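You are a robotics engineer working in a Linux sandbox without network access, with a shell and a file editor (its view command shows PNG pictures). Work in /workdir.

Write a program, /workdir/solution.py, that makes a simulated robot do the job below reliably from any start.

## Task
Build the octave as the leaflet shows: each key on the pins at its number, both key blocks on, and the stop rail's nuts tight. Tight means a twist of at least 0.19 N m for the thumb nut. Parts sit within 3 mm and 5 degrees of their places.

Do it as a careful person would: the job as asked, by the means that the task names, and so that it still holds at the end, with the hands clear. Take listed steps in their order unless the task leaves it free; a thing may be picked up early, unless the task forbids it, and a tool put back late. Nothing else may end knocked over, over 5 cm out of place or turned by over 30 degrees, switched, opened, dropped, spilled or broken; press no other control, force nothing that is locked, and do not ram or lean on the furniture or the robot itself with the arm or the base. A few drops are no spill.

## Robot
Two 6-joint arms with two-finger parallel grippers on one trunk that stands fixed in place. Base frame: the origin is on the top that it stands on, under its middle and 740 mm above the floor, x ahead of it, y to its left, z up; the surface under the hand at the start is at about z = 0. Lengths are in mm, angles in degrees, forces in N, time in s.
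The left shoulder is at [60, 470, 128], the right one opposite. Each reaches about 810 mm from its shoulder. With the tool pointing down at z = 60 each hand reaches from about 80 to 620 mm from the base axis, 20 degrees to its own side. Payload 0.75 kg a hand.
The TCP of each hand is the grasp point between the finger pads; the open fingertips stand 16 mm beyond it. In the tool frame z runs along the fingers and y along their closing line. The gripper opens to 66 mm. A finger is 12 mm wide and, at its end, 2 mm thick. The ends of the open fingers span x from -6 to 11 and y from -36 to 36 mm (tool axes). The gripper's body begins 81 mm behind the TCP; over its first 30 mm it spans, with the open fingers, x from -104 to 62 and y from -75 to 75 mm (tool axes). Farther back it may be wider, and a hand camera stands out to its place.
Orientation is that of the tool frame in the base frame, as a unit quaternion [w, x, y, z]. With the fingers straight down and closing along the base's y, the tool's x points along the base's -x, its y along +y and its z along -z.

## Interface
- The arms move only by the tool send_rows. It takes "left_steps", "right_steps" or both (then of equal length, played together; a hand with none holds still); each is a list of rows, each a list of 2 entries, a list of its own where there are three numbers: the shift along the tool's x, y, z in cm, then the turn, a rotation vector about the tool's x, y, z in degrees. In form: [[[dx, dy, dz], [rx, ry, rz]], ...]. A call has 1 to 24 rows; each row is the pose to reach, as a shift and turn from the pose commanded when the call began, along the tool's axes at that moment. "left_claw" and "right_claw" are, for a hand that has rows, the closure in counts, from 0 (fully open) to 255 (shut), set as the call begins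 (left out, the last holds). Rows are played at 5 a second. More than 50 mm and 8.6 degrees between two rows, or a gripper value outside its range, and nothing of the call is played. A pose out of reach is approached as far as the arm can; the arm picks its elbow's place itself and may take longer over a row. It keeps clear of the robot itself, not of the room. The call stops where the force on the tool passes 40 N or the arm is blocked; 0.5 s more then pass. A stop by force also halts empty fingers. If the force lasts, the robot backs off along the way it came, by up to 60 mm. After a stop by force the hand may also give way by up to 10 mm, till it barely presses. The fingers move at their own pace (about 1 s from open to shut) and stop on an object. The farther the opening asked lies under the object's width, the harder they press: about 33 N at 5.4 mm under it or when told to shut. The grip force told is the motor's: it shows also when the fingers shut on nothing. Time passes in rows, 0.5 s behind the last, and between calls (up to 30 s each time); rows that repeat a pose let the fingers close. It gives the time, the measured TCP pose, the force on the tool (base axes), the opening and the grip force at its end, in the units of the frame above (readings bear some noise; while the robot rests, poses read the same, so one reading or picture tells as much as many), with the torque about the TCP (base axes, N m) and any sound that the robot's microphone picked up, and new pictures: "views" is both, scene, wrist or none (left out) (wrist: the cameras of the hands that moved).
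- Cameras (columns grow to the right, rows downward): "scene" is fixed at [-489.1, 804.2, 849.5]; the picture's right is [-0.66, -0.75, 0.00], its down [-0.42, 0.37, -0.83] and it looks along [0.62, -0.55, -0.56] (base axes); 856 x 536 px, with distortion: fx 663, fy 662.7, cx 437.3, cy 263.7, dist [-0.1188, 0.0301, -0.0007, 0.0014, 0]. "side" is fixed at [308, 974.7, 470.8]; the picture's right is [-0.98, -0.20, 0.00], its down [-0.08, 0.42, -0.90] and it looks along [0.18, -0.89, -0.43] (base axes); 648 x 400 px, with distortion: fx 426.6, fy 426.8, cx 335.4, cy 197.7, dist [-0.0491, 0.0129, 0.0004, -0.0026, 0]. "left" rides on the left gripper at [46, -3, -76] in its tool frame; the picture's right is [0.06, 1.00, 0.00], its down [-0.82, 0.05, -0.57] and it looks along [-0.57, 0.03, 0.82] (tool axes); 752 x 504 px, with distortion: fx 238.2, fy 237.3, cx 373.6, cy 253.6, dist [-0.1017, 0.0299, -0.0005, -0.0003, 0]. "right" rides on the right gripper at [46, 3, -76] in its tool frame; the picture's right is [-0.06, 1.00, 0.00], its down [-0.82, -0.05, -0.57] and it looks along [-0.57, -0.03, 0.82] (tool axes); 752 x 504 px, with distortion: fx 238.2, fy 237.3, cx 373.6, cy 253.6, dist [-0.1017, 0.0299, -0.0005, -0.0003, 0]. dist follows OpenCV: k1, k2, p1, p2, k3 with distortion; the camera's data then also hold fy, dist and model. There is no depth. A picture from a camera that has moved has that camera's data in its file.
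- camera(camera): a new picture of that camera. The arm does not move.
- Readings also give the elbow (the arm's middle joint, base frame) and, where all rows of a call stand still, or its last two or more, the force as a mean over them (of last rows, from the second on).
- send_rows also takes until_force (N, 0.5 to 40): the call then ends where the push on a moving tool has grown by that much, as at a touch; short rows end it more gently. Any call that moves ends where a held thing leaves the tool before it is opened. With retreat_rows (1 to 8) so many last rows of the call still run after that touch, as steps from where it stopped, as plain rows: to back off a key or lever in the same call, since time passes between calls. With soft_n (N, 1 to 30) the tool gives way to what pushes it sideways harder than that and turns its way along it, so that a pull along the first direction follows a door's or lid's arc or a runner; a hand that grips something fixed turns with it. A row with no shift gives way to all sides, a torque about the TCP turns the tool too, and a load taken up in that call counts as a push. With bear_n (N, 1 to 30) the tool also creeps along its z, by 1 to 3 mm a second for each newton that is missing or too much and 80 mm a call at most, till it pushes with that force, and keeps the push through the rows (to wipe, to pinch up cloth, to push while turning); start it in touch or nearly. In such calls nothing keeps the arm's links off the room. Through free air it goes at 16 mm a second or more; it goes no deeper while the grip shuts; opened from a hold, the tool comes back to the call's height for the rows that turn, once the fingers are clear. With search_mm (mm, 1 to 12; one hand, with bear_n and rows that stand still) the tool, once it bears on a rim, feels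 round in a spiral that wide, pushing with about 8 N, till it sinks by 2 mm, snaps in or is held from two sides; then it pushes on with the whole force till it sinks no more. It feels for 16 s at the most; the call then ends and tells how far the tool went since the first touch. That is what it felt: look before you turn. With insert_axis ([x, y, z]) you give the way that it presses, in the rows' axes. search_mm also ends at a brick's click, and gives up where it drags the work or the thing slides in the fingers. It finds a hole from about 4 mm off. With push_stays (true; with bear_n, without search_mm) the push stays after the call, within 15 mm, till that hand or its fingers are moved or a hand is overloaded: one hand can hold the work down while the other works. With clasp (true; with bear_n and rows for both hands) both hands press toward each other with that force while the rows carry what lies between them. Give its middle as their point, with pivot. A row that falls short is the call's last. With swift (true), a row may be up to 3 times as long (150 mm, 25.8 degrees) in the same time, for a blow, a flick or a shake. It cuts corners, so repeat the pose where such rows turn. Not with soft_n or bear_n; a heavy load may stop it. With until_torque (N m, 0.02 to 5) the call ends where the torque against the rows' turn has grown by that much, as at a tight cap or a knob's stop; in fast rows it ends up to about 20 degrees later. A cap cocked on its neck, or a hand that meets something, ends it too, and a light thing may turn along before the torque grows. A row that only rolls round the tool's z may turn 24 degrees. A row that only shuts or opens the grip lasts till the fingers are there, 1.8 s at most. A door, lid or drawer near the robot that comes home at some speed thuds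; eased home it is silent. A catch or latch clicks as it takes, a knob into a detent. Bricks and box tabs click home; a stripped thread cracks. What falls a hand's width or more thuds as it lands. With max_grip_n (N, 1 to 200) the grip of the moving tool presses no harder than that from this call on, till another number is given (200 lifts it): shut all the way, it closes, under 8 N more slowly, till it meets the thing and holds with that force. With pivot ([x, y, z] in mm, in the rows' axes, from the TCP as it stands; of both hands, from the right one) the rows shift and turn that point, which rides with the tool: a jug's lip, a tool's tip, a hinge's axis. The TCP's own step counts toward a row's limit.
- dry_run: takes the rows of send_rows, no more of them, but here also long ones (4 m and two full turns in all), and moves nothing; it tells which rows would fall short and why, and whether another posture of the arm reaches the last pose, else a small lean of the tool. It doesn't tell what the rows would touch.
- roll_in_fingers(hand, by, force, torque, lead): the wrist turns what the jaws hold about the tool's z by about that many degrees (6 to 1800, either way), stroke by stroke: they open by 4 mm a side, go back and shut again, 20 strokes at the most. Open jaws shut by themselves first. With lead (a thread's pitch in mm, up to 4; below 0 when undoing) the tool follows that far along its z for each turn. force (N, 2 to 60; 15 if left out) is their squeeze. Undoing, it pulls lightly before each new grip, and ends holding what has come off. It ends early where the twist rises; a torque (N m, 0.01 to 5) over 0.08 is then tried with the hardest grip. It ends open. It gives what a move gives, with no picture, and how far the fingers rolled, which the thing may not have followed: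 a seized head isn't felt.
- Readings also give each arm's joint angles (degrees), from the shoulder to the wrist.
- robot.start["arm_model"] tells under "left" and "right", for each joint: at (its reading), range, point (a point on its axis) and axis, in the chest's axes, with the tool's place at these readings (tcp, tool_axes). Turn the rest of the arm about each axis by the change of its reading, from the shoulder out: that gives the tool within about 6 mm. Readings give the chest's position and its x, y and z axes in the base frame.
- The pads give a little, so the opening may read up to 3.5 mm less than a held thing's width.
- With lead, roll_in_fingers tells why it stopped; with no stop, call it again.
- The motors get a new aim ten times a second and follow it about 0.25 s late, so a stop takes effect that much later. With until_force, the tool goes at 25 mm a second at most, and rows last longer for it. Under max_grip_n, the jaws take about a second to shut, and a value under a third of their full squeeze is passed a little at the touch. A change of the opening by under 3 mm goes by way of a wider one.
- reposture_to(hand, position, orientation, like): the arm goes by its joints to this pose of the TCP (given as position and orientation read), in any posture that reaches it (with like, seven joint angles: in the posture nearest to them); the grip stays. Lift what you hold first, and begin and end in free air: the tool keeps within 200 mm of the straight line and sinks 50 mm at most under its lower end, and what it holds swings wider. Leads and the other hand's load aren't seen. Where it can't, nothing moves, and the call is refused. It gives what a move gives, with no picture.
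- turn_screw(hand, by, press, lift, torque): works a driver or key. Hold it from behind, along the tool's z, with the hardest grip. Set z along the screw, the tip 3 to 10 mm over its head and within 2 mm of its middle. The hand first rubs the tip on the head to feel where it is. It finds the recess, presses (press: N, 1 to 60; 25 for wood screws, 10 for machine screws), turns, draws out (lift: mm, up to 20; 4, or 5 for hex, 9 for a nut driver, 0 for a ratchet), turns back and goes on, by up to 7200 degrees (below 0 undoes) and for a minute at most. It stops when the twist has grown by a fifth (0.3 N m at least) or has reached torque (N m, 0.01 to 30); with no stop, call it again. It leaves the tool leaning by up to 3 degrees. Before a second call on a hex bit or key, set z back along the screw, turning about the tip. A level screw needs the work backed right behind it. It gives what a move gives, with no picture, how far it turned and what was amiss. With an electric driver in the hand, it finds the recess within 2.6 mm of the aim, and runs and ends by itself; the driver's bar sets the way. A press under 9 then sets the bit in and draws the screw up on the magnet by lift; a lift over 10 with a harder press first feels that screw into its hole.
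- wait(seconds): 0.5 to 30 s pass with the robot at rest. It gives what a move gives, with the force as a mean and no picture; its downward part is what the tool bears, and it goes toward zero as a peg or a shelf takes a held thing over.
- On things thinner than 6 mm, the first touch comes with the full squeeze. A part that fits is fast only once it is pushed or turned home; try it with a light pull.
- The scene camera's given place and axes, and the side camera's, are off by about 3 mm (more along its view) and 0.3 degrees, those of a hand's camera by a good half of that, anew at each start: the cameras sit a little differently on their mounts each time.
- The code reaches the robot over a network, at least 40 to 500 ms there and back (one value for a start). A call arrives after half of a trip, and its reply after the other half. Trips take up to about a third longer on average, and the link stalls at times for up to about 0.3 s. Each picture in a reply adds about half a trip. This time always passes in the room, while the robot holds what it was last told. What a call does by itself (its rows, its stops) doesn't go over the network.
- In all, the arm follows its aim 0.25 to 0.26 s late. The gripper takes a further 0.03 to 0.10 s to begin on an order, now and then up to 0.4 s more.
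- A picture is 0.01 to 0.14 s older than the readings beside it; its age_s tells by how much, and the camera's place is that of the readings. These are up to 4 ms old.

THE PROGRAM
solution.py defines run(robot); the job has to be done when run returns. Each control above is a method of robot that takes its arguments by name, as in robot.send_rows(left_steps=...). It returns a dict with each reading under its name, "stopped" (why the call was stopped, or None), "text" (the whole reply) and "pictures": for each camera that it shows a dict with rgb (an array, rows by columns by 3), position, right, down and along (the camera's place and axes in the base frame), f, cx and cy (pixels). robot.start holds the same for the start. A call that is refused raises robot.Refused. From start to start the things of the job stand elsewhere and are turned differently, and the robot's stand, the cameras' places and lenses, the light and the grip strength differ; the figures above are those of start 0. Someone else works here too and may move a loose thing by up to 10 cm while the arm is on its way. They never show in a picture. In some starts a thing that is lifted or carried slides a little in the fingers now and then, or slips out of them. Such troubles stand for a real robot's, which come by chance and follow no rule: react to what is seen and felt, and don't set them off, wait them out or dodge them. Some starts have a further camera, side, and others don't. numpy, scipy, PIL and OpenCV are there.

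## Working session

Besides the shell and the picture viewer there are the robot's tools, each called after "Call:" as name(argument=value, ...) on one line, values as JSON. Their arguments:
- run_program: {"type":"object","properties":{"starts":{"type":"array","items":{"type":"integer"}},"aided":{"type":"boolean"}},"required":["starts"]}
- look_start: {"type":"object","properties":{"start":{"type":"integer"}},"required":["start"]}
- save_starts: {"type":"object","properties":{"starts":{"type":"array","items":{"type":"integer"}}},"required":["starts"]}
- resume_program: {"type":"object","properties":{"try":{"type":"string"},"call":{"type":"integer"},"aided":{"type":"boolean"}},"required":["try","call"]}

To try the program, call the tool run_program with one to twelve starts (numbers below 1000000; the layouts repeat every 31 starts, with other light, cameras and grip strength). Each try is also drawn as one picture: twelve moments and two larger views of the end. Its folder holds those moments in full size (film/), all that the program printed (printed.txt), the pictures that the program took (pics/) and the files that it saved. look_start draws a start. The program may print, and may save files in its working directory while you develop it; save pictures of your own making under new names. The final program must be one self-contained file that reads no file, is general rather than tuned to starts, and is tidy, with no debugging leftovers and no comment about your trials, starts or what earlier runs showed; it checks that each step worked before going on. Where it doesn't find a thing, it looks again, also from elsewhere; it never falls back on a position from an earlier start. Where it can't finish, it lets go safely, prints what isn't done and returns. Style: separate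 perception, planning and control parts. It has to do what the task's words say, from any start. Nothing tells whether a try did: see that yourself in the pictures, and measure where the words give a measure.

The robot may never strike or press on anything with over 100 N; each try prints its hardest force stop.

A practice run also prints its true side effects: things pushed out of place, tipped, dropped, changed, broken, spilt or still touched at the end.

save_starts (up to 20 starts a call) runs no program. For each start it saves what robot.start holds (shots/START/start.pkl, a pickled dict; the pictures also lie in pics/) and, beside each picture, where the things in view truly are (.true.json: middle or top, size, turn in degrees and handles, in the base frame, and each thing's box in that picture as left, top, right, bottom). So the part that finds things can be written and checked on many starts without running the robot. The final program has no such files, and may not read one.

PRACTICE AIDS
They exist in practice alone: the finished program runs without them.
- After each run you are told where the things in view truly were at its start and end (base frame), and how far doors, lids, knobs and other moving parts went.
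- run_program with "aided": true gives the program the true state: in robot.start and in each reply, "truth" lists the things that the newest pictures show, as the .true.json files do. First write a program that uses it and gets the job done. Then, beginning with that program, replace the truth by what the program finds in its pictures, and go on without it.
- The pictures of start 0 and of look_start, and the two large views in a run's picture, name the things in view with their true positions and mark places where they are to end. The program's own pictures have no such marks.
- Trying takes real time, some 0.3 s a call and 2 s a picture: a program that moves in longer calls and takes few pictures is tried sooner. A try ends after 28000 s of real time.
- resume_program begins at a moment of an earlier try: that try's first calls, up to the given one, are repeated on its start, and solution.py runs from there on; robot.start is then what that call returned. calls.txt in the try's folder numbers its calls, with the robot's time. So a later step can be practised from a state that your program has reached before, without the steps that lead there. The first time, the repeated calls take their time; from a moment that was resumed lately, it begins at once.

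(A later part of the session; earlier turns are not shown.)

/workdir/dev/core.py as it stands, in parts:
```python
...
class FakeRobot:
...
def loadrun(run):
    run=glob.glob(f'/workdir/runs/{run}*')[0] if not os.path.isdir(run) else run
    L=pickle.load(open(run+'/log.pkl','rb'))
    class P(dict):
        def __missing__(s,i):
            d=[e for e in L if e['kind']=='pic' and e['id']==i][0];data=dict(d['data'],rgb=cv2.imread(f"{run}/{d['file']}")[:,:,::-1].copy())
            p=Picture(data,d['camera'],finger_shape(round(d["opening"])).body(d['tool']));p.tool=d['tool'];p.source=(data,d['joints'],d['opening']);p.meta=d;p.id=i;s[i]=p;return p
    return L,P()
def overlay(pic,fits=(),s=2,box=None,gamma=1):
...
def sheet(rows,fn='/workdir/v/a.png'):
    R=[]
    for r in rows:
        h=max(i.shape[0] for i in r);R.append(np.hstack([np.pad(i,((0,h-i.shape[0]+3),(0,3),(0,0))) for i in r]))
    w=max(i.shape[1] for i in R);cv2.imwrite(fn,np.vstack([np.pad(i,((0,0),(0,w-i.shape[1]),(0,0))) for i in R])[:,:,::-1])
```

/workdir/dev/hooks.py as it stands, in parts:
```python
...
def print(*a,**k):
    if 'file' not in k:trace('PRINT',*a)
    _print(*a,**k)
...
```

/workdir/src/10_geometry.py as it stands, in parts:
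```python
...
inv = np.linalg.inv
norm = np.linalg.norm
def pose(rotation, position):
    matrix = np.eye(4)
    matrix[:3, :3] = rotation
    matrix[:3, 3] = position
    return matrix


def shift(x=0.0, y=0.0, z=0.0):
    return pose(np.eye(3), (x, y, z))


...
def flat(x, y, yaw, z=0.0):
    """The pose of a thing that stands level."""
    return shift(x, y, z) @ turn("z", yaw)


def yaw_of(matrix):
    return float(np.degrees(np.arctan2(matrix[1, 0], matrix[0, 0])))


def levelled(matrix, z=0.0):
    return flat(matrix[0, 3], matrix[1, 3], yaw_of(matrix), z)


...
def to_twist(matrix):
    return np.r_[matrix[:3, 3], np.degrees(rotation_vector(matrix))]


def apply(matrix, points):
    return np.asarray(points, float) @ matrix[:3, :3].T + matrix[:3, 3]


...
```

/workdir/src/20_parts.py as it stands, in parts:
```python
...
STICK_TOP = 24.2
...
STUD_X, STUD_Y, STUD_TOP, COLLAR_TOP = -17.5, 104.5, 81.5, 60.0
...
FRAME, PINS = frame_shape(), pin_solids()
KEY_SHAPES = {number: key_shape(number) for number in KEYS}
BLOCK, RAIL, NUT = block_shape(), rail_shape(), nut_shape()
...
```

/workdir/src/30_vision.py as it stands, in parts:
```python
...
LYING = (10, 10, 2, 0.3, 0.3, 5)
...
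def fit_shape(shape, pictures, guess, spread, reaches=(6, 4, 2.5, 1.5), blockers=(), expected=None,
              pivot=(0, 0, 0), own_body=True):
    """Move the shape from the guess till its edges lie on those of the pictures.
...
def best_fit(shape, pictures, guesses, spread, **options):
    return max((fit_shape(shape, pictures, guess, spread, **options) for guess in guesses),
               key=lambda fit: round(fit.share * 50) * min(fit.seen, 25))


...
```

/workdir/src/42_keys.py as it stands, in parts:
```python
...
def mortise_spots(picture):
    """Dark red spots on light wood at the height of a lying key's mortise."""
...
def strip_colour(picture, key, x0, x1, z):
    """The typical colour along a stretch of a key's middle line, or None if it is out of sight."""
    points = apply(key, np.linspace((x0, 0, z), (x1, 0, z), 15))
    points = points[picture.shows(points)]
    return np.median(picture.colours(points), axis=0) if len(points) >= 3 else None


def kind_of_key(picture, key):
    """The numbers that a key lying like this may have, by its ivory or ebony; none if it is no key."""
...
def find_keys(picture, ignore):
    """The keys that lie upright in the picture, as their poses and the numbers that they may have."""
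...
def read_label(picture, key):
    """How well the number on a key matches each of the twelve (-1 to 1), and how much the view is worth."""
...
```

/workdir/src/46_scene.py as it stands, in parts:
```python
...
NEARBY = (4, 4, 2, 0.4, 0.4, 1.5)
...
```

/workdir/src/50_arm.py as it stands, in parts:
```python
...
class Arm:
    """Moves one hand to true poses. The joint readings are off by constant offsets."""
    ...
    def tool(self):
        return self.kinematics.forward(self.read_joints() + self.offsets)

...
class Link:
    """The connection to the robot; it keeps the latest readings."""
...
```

```bash
cd /workdir/dev; cat > b1.py <<'EOF'
from core import *
L,P=loadrun('008_start0');L2,Q=loadrun('008_start16');L3,R=loadrun('008_start25')
b=(226,130,526,400)
sheet([[overlay(P[i],(),1.3,b) for i in (59,60,61)],[overlay(P[i],(),1.3,b) for i in (72,73,74)],[overlay(Q[31],(),1.3,b),overlay(Q[32],(),1.3,b),overlay(R[49],(),1.3,b)]])
EOF
python3 b1.py; cd ../runs; grep -v -E "calib|found \[\]" 008_start7/trace.txt | cut -c1-200 | sed -e 's/\[c[0-9]* /[/' -e 's/  */ /g' | tail -n +91 | grep -v -E "^(left|right|chest)_?" | head -70
```

```text
[p58 t274] load True 94/0.90 slid [0.36 0.02 0. 0.11 0.2 0.01] 13.0
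[p58 t274] rel [ 0.13 -0.77 26.77 0. 0.14 -0.1 ] frame True 376/0.95 moved [0.22 0.26 0.1 ] F [-3.3, 3.8, -2.8]
[p59 t276] load True 94/0.94 slid [-0.54 0.01 0.03 0.07 -0.38 0.01] 13.0
[p59 t276] rel [-0.43 -0.6 27.01 0.08 -0.26 -0.08] frame True 377/0.95 moved [-0.07 0.02 -0.01] F [1.7, -4.1, 0.9]
[p60 t278] load True 94/0.94 slid [ 0.08 0.04 -0.16 0.13 0.22 0.01] 13.0
[p60 t278] rel [ 0.15 0.38 13.7 0.13 0.16 0.07] frame True 308/0.93 moved [-0.2 -0.07 -0.03] F [7.0, -7.7, 2.4]
[p60 t278] lowered 13.5 True
[p61 t281] load True 92/0.75 slid [1.01 0.23 0.59 0.06 1.54 0.1 ] 13.0
[p61 t281] rel [ 0.73 0.45 -2.92 -0.11 1.74 0.05] frame True 279/0.89 moved [0.09 0.14 0.01] F [-4.3, 6.1, -4.5]
[p61 t281] lowered 0.0 False
[p62 t283] load True 93/0.94 slid [-0.5 -0.14 -1.13 0.12 -0. 0.01] 13.0
[p62 t283] rel [-0.66 0.36 20.69 0.24 0.17 0.17] frame True 362/0.95 moved [ 0.18 -0.5 -0.04] F [12.0, -13.4, 3.0]
[p63 t285] load True 93/0.93 slid [-0.1 -0.01 -0.21 -0.03 0.09 -0.02] 13.0
[p63 t285] rel [ 0.54 0.1 23.62 -0.1 0.15 0.02] frame True 375/0.95 moved [-0.31 0.21 0.01] F [-3.0, 3.6, -3.7]
[p64 t287] load True 94/0.94 slid [-1.59 0.01 -0.49 -0.08 0.01 0.05] 13.0
[p64 t287] rel [-0.87 0.41 13.96 0.17 -0.2 0.06] frame True 349/0.92 moved [0.23 0.18 0.01] F [6.4, -7.5, 1.7]
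[p64 t287] lowered 13.5 True
[p65 t290] load True 94/0.83 slid [1.14 0.15 0.06 0.29 0.44 0.03] 13.0
[p65 t290] rel [ 0.47 0.46 1.55 0.39 0.54 -0.03] frame True 289/0.91 moved [-0.41 -0.06 -0.1 ] F [-7.1, 10.4, -4.3]
[p65 t290] lowered 0.0 True
[p66 t294] SEAT stop rail 118/0.81 [-0.33 0.71 4.18 -0.16 2.08 0.04] frame True 476/0.91 moved [ 0.29 -0.32 0.06]
[p66 t294] PRINT stop rail: it does not sit right
[p66 t294] PRINT GAVE UP no recovery
[p66 t296] ===== right thumb nut [536.6, -555.3, 0.4, 0.0]
[p66 t296] plan ('right', 7.6, 'x-0 z6.8 cam-90 zdir[-0. -0.5 -0.87]', [180.0, -210.0, 0.0, 90.0])
[p67 t314] track True 60/1.00 [535.5, -555.1, 2.0, -0.0]
[p68 t320] load True 48/0.98 slid [-0.12 -0.17 0.05 0.17 0.45 -0. ] 23.9
[p69 t328] load True 48/1.00 slid [-0.01 -0.02 0.39 0.08 0.01 -0. ] 23.9
[p69 t334] plan ('right', 0.1, 'x-0 z3.0 cam-90 zdir[ 0. 0. -1.]', None)
[p70 t338] track True 60/0.99 [180.6, -208.5, 1.8, 90.0]
[p71 t344] load True 50/0.95 slid [ 0.01 0.16 -0.58 -0.51 -0.09 -0. ] 23.6
[p72 t352] load True 50/0.93 slid [ 0.08 -0.12 0.01 -0.04 -0.6 -0. ] 23.6
[p72 t352] rel [-0.91 0.03 19.49 -0.27 -0.67 0.09] frame True 503/0.85 moved [-0.03 -0.26 -0.03] F [0.2, 1.0, -1.9]
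[p73 t354] load True 50/0.93 slid [-0.09 0.04 -0.15 -0.16 0.24 0. ] 23.6
[p73 t354] rel [-0.61 0.14 13.48 -0.17 -0.05 0.12] frame True 503/0.89 moved [ 0.34 0.18 -0.01] F [1.5, 0.8, -1.1]
[p74 t356] load True 50/0.87 slid [ 0.33 -0.14 0.35 0.14 -1.67 0. ] 23.6
[p74 t356] rel [ 0.35 0.91 13.72 0.29 -1.72 0.11] frame True 495/0.89 moved [-0.18 -0.04 0.01] F [3.5, 4.6, 0.3]
[p75 t358] load True 50/0.90 slid [-0.21 0.07 -0.2 -0.23 1.08 0. ] 23.6
[p75 t358] rel [-0.32 0.35 13.35 -0.26 0.89 -0.01] frame True 516/0.89 moved [-0.01 -0.23 -0.06] F [0.6, 1.6, -0.3]
[p76 t359] load True 50/0.93 slid [-0.09 0.01 -0.09 -0.04 0.18 0. ] 23.6
[p76 t359] rel [-0.25 1.57 12.88 0.12 0.31 0.03] frame True 502/0.88 moved [ 0.05 -0.08 0.06] F [1.3, 1.8, -1.4]
[p77 t361] load True 50/0.93 slid [ 0.11 -0.05 0.16 -0.06 -0.24 -0. ] 23.6
[p77 t361] rel [-0.5 0.01 10.96 -0.18 -0.18 0.14] frame True 502/0.88 moved [-0.06 0.41 -0.01] F [1.0, 1.7, -2.3]
[p78 t363] load True 50/0.95 slid [-0.08 0.05 -0.12 -0.03 0.41 0. ] 23.6
[p78 t363] rel [-0.47 0.06 9.21 -0.02 0.52 -0.08] frame True 493/0.89 moved [ 0.42 -0.19 0.03] F [0.2, 1.3, -3.0]
[p78 t363] nut at 8.5 []
[p79 t366] load True 50/0.95 slid [-0.05 0.17 -0.14 -0.24 0.37 0. ] 23.6
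[p79 t366] rel [-0.45 0.89 5.76 -0.38 0.39 0.06] frame True 487/0.86 moved [-0.53 -0.33 -0.04] F [4.5, 4.2, 1.9]
[p79 t366] nut at 5.5 []
[p79 t447] REPLY roll_in_fingers the grip shut on nothing {'fingers rolled': 351.0, 'strokes': 5}
[p79 t447] ROLL t: 446.8
fingers rolled: 351.0
strokes: 5
stopped: the grip shut on nothing [ -4.94 7.04 21.25 0.36 -2.04 -169.62]
[p80 t447] []
[p80 t448] PRINT right thumb nut: the right hand cannot reach [ 375. -139. 127.]
[p80 t448] PRINT GAVE UP no recovery
[p80 t448] PRINT Not finished: the right hand cannot reach [ 375. -139. 137.]
[p80 t448] end, real 653
```

View /workdir/v/a.png

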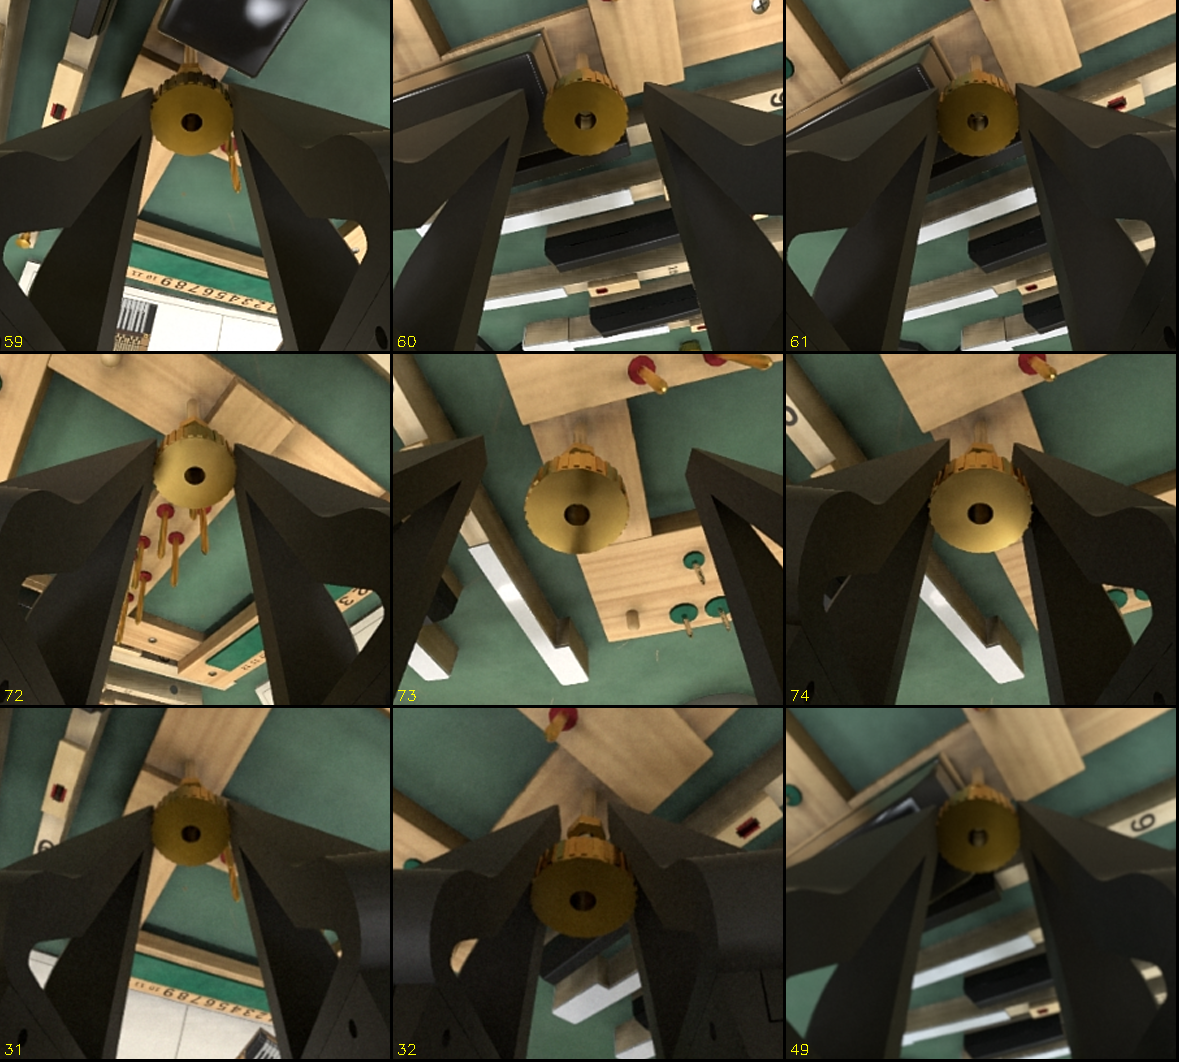

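```bash
cd /workdir/dev; cat > b2.py <<'EOF'
from core import *
def f(run,ids):
    L,P=loadrun(run)
    for i in ids:
        p=P[i];fr=p.meta['state']['frame']
        ff=fit_shape(FRAME,[p],fr,NEARBY,expected=levelled(fr));fr=ff.pose
        sg=1 if p.meta['side']=='left' else -1
        seat=fr@shift(STUD_X,sg*STUD_Y,70)
        b=best_fit(NUT,[p],[seat@shift(z=h) for h in (0,3,6,9)],(1,1,4,.5,.5,.1))
        print(run,i,round(ff.share,2),b.seen,round(b.share,2),to_twist(inv(seat)@b.pose), 'tool',to_twist(inv(seat)@p.tool)[:3])
f('008_start0',[58,59,60,61,71,72,73,74]);f('008_start16',[30,31,32]);f('008_start25',[47,48,49]);f('008_start7',[78,79,80])
L,P=loadrun('008_start0');L2,Q=loadrun('008_start16');L3,R=loadrun('008_start7')
sheet([[overlay(P[6],(),.85),overlay(Q[6],(),.85)],[overlay(P[7],(),.85),overlay(P[10],(),.85)],[overlay(R[60],(),.85),overlay(R[66],(),.85)]])
EOF
python3 b2.py
```

```text
008_start0 58 0.77 49 0.95 [ 0.05 -0.26 10.29 -0.   -0.02 -0.  ] tool [-0.79 -1.01 30.17]
008_start0 59 0.77 49 0.97 [ 0.35  0.66  6.59 -0.03  0.13  0.  ] tool [-0.95 -0.28 27.19]
008_start0 60 0.82 60 0.82 [-0.27  0.48  7.82 -0.05  0.06  0.  ] tool [-1.03 -0.13 26.94]
008_start0 61 0.85 50 0.93 [-0.84 -0.46  5.15  0.09 -0.14  0.  ] tool [-0.59  0.67 26.74]
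008_start0 71 0.83 49 0.97 [-0.39 -0.26 10.71 -0.01 -0.03  0.  ] tool [-1.06  0.3  31.64]
008_start0 72 0.83 49 0.93 [ 0.25 -1.08  7.58  0.13  0.05 -0.  ] tool [-0.54 -0.25 28.84]
008_start0 73 0.8 60 0.85 [-0.25 -0.36  7.89 -0.07 -0.2  -0.  ] tool [-1.23 -2.75  5.83]
008_start0 74 0.76 46 1.0 [-1.18 -0.06  6.41 -0.07 -0.27 -0.  ] tool [-0.52 -0.24  6.13]
008_start16 30 0.79 49 0.93 [ 0.07  0.02 10.93  0.   -0.01 -0.  ] tool [ 0.31  0.18 31.36]
008_start16 31 0.8 49 0.95 [ 0.1   0.32  7.84  0.02 -0.01  0.  ] tool [ 0.3   0.35 28.49]
008_start16 32 0.8 42 0.9 [-0.87  0.12  8.46  0.14 -0.16  0.  ] tool [-0.67  1.08 -2.99]
008_start25 47 0.6 49 0.95 [-0.09  0.52 10.51 -0.01 -0.07 -0.  ] tool [-0.98 -0.16 31.05]
008_start25 48 0.59 49 0.93 [ 0.13  1.05  7.01 -0.09  0.1  -0.  ] tool [-1.4   0.07 28.72]
008_start25 49 0.78 51 0.85 [-0.98 -0.85  6.73  0.15 -0.07 -0.  ] tool [-0.8  -0.19 29.42]
008_start7 78 0.72 50 0.95 [-0.41  0.13 11.38  0.02  0.02 -0.  ] tool [-0.3  -0.18 30.84]
008_start7 79 0.72 50 0.97 [ 0.04  0.87  8.08 -0.14  0.05  0.  ] tool [-0.01  0.49 27.59]
008_start7 80 0.75 54 0.94 [-0.91  0.1   7.21  0.07 -0.11 -0.  ] tool [-3.74  9.39  6.73]
```

View /workdir/v/a.png

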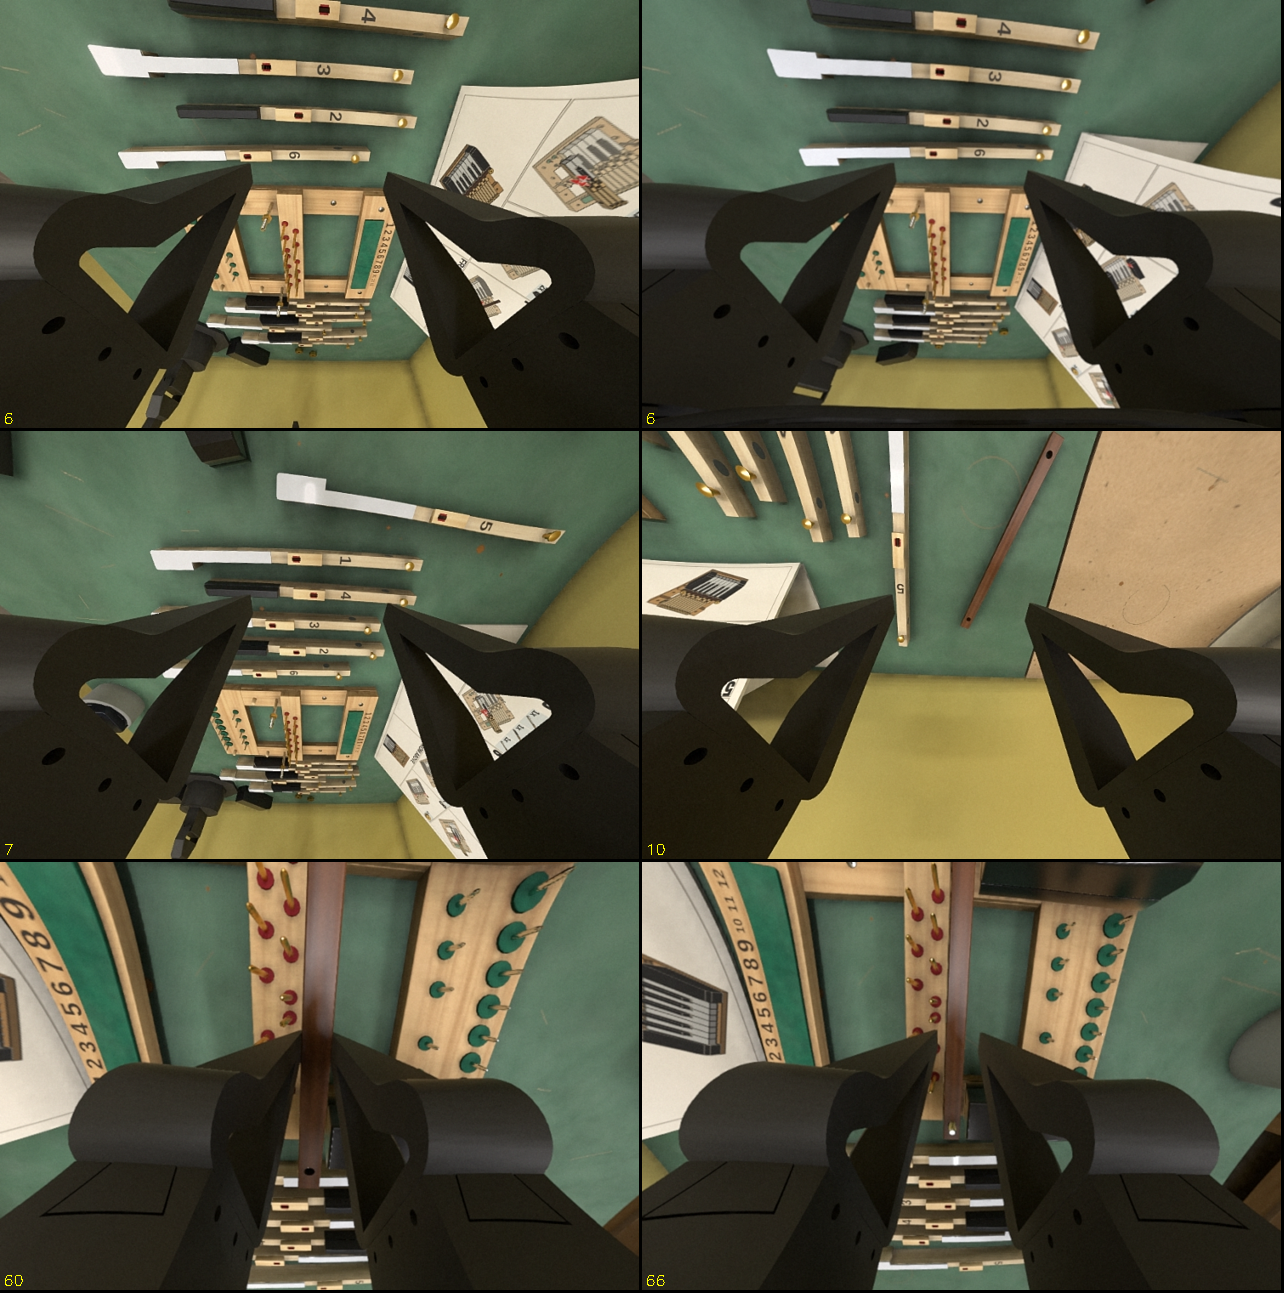

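```bash
cd /workdir/dev; cat > b3.py <<'EOF'
from core import *
L,P=loadrun('008_start0')
for i in (7,8,10,11,14):
    p=P[i];sp=mortise_spots(p);print(i,[s[:2].round() for s in sp if norm(s[:2]-(560,372))<30])
    for f,k in find_keys(p,lambda s:norm(s[:2]-(560,372))>30):print('  ',f.seen,f.share,k,f.pose[:3,3],read_label(p,f.pose))
    f=best_fit(KEY_SHAPES[5],[p],[flat(560+a,373+b,-2.5) for a in(-6,0,6) for b in (-6,0,6)],LYING);print('   true',f.seen,f.share,f.pose[:3,3],yaw_of(f.pose),kind_of_key(p,f.pose),strip_colour(p,f.pose,36,120,STICK_TOP),strip_colour(p,f.pose,-115,-35,30))
EOF
python3 b3.py
```

```text
7 [array([562., 369.])]
   236 0.99573560767166 (1, 3, 5, 6, 8, 10, 12) [560.71 368.55  -0.77] (array([0.3 , 0.38, 0.7 , 0.25, 0.95, 0.84, 0.14, 0.75, 0.68, 0.4 , 0.52, 0.44], dtype=float32), np.float64(0.19391601134698627))
   true 236 0.99573560767166 [560.71 368.55  -0.76] -3.226478749741866 (1, 3, 5, 6, 8, 10, 12) [211.15 187.75 146.42] [211.75 209.87 202.3 ]
8 []
   true 85 0.9999999999882353 [560.84 369.62   0.74] -3.234780945110949 () None [227.82 223.28 216.91]
10 [array([563., 369.])]
   169 0.9970326409436379 (1, 3, 5, 6, 8, 10, 12) [561.04 368.86  -0.03] (array([0., 0., 0., 0., 0., 0., 0., 0., 0., 0., 0., 0.]), 0.0)
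   true 174 0.9913043478203403 [561.13 368.73  -0.5 ] -3.361094356809895 (1, 3, 5, 6, 8, 10, 12) [227.83 201.85 159.8 ] [243.99 240.12 236.42]
11 [array([562., 369.])]
   true 154 0.9999999999934427 [560.55 368.68  -0.79] -3.2894396228922953 () [209.04 185.68 143.5 ] None
14 [array([561., 368.])]
   233 0.9978401727818669 (1, 3, 5, 6, 8, 10, 12) [560.78 368.28  -1.13] (array([0.35, 0.41, 0.71, 0.3 , 0.96, 0.86, 0.15, 0.79, 0.72, 0.44, 0.55, 0.5 ], dtype=float32), np.float64(0.17663633814426313))
   true 233 0.9978401727818669 [560.78 368.28  -1.14] -3.28820672542772 (1, 3, 5, 6, 8, 10, 12) [217.83 193.87 151.51] [233.61 230.7  225.67]
```

```bash
cd /workdir/dev; cat > b4.py <<'EOF'
from core import *
L,R=loadrun('008_start7');L,Q=loadrun('008_start25')
def ih(P,i):
    p=P[i];return p.tool@P[i+1].meta['state']['load'][2]
b=(176,0,576,420)
sheet([[overlay(R[i],[(BLOCK,ih(R,i))],1.05,b,.6) for i in (28,29,45)],[overlay(Q[i],[(BLOCK,Q[29].meta['state']['parts'][13][0] if i<30 else ih(Q,i))],1.05,b,.6) for i in (28,29,34)],[overlay(R[i],[(BLOCK,ih(R,i))],1.05,b,.6) for i in (20,21,23)]])
EOF
python3 b4.py
```

```text
(no output)
```

View /workdir/v/a.png

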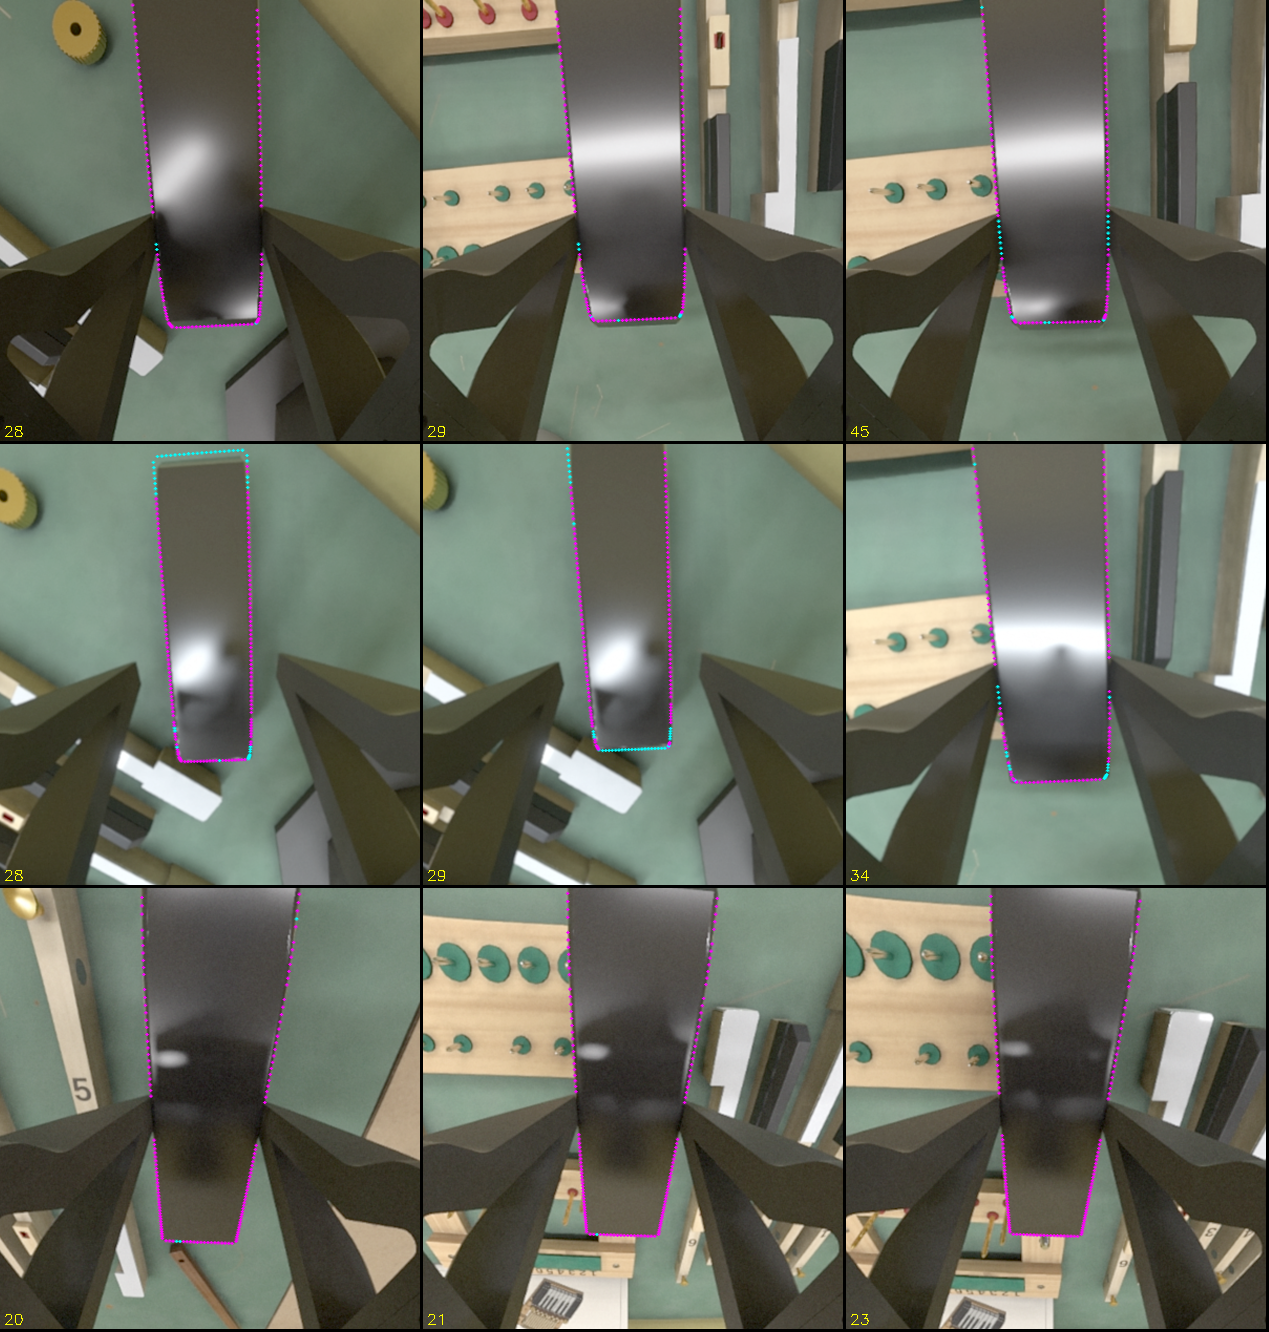

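```bash
cd /workdir; head -12 runs/008_start7/calls.txt | cut -c1-160; grep -c . runs/008_start7/calls.txt; tail -3 runs/008_start7/calls.txt | cut -c1-200; ls runs/008_start7 | grep -v ^im; cd dev; python3 - <<'EOF'
from core import *
R=FakeRobot(0);l=Link(R)
for s in('left','right'):
    a=Arm(l,s);k=a.kinematics;print(k.wrist,k.axes[5]@k.home_tool[:3,:3],apply(inv(k.home_tool),k.points[5]),k.limits.T)
L,P=loadrun('008_start0')
for e in L:
    if e['kind']=='call' and e['reply']['stopped']:print(e['n'],{k:v for k,v in e['reply'].items() if not k.startswith(('left','right','chest','text'))})
EOF
```

```text
1 2.2 s reposture_to
2 7.2 s send_rows
3 7.4 s camera
4 12.3 s send_rows
5 12.4 s camera
6 17.6 s send_rows
7 17.7 s camera
8 23.8 s send_rows
9 25.1 s send_rows
10 25.2 s camera
11 30.8 s send_rows
12 30.9 s camera
197
195 446.8 s roll_in_fingers
196 446.9 s camera
197 447.8 s reposture_to
calls.txt
film
film.png
log.pkl
pics
printed.txt
solution.py
trace.txt
[  -0.12   -0.08 -199.73] [-0. -0. -1.] [  0.    -0.06 -94.91] [[-175. -104.    2. -175. -105. -175.]
 [ 175.   70.  178.  175.  126.  175.]]
[  -0.1    -0.08 -199.71] [0. 0. 1.] [ -0.     0.   -95.01] [[-175. -104.    2. -175. -105. -175.]
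 [ 175.   70.  178.  175.  126.  175.]]
158 {'stopped': 'the arm has no room for the strokes', 't': 452.6, 'fingers rolled': 429.0, 'strokes': 5}
197 {'stopped': 'the arm has no room for the strokes', 't': 649.5, 'fingers rolled': 132.0, 'strokes': 6}
203 {'stopped': 'stopped in row 7 (left hand): the force on the tool passed its limit at 40 N (the readings are from after the stop); the commanded pose is now the measured one', 't': 658.2, 'stops so far': '1, the hardest at 40 N', 'stopped in row 7 (left hand)': 'the force on the tool passed its limit at 40 N (the readings are from after the stop); the commanded pose is now the measured one'}
```

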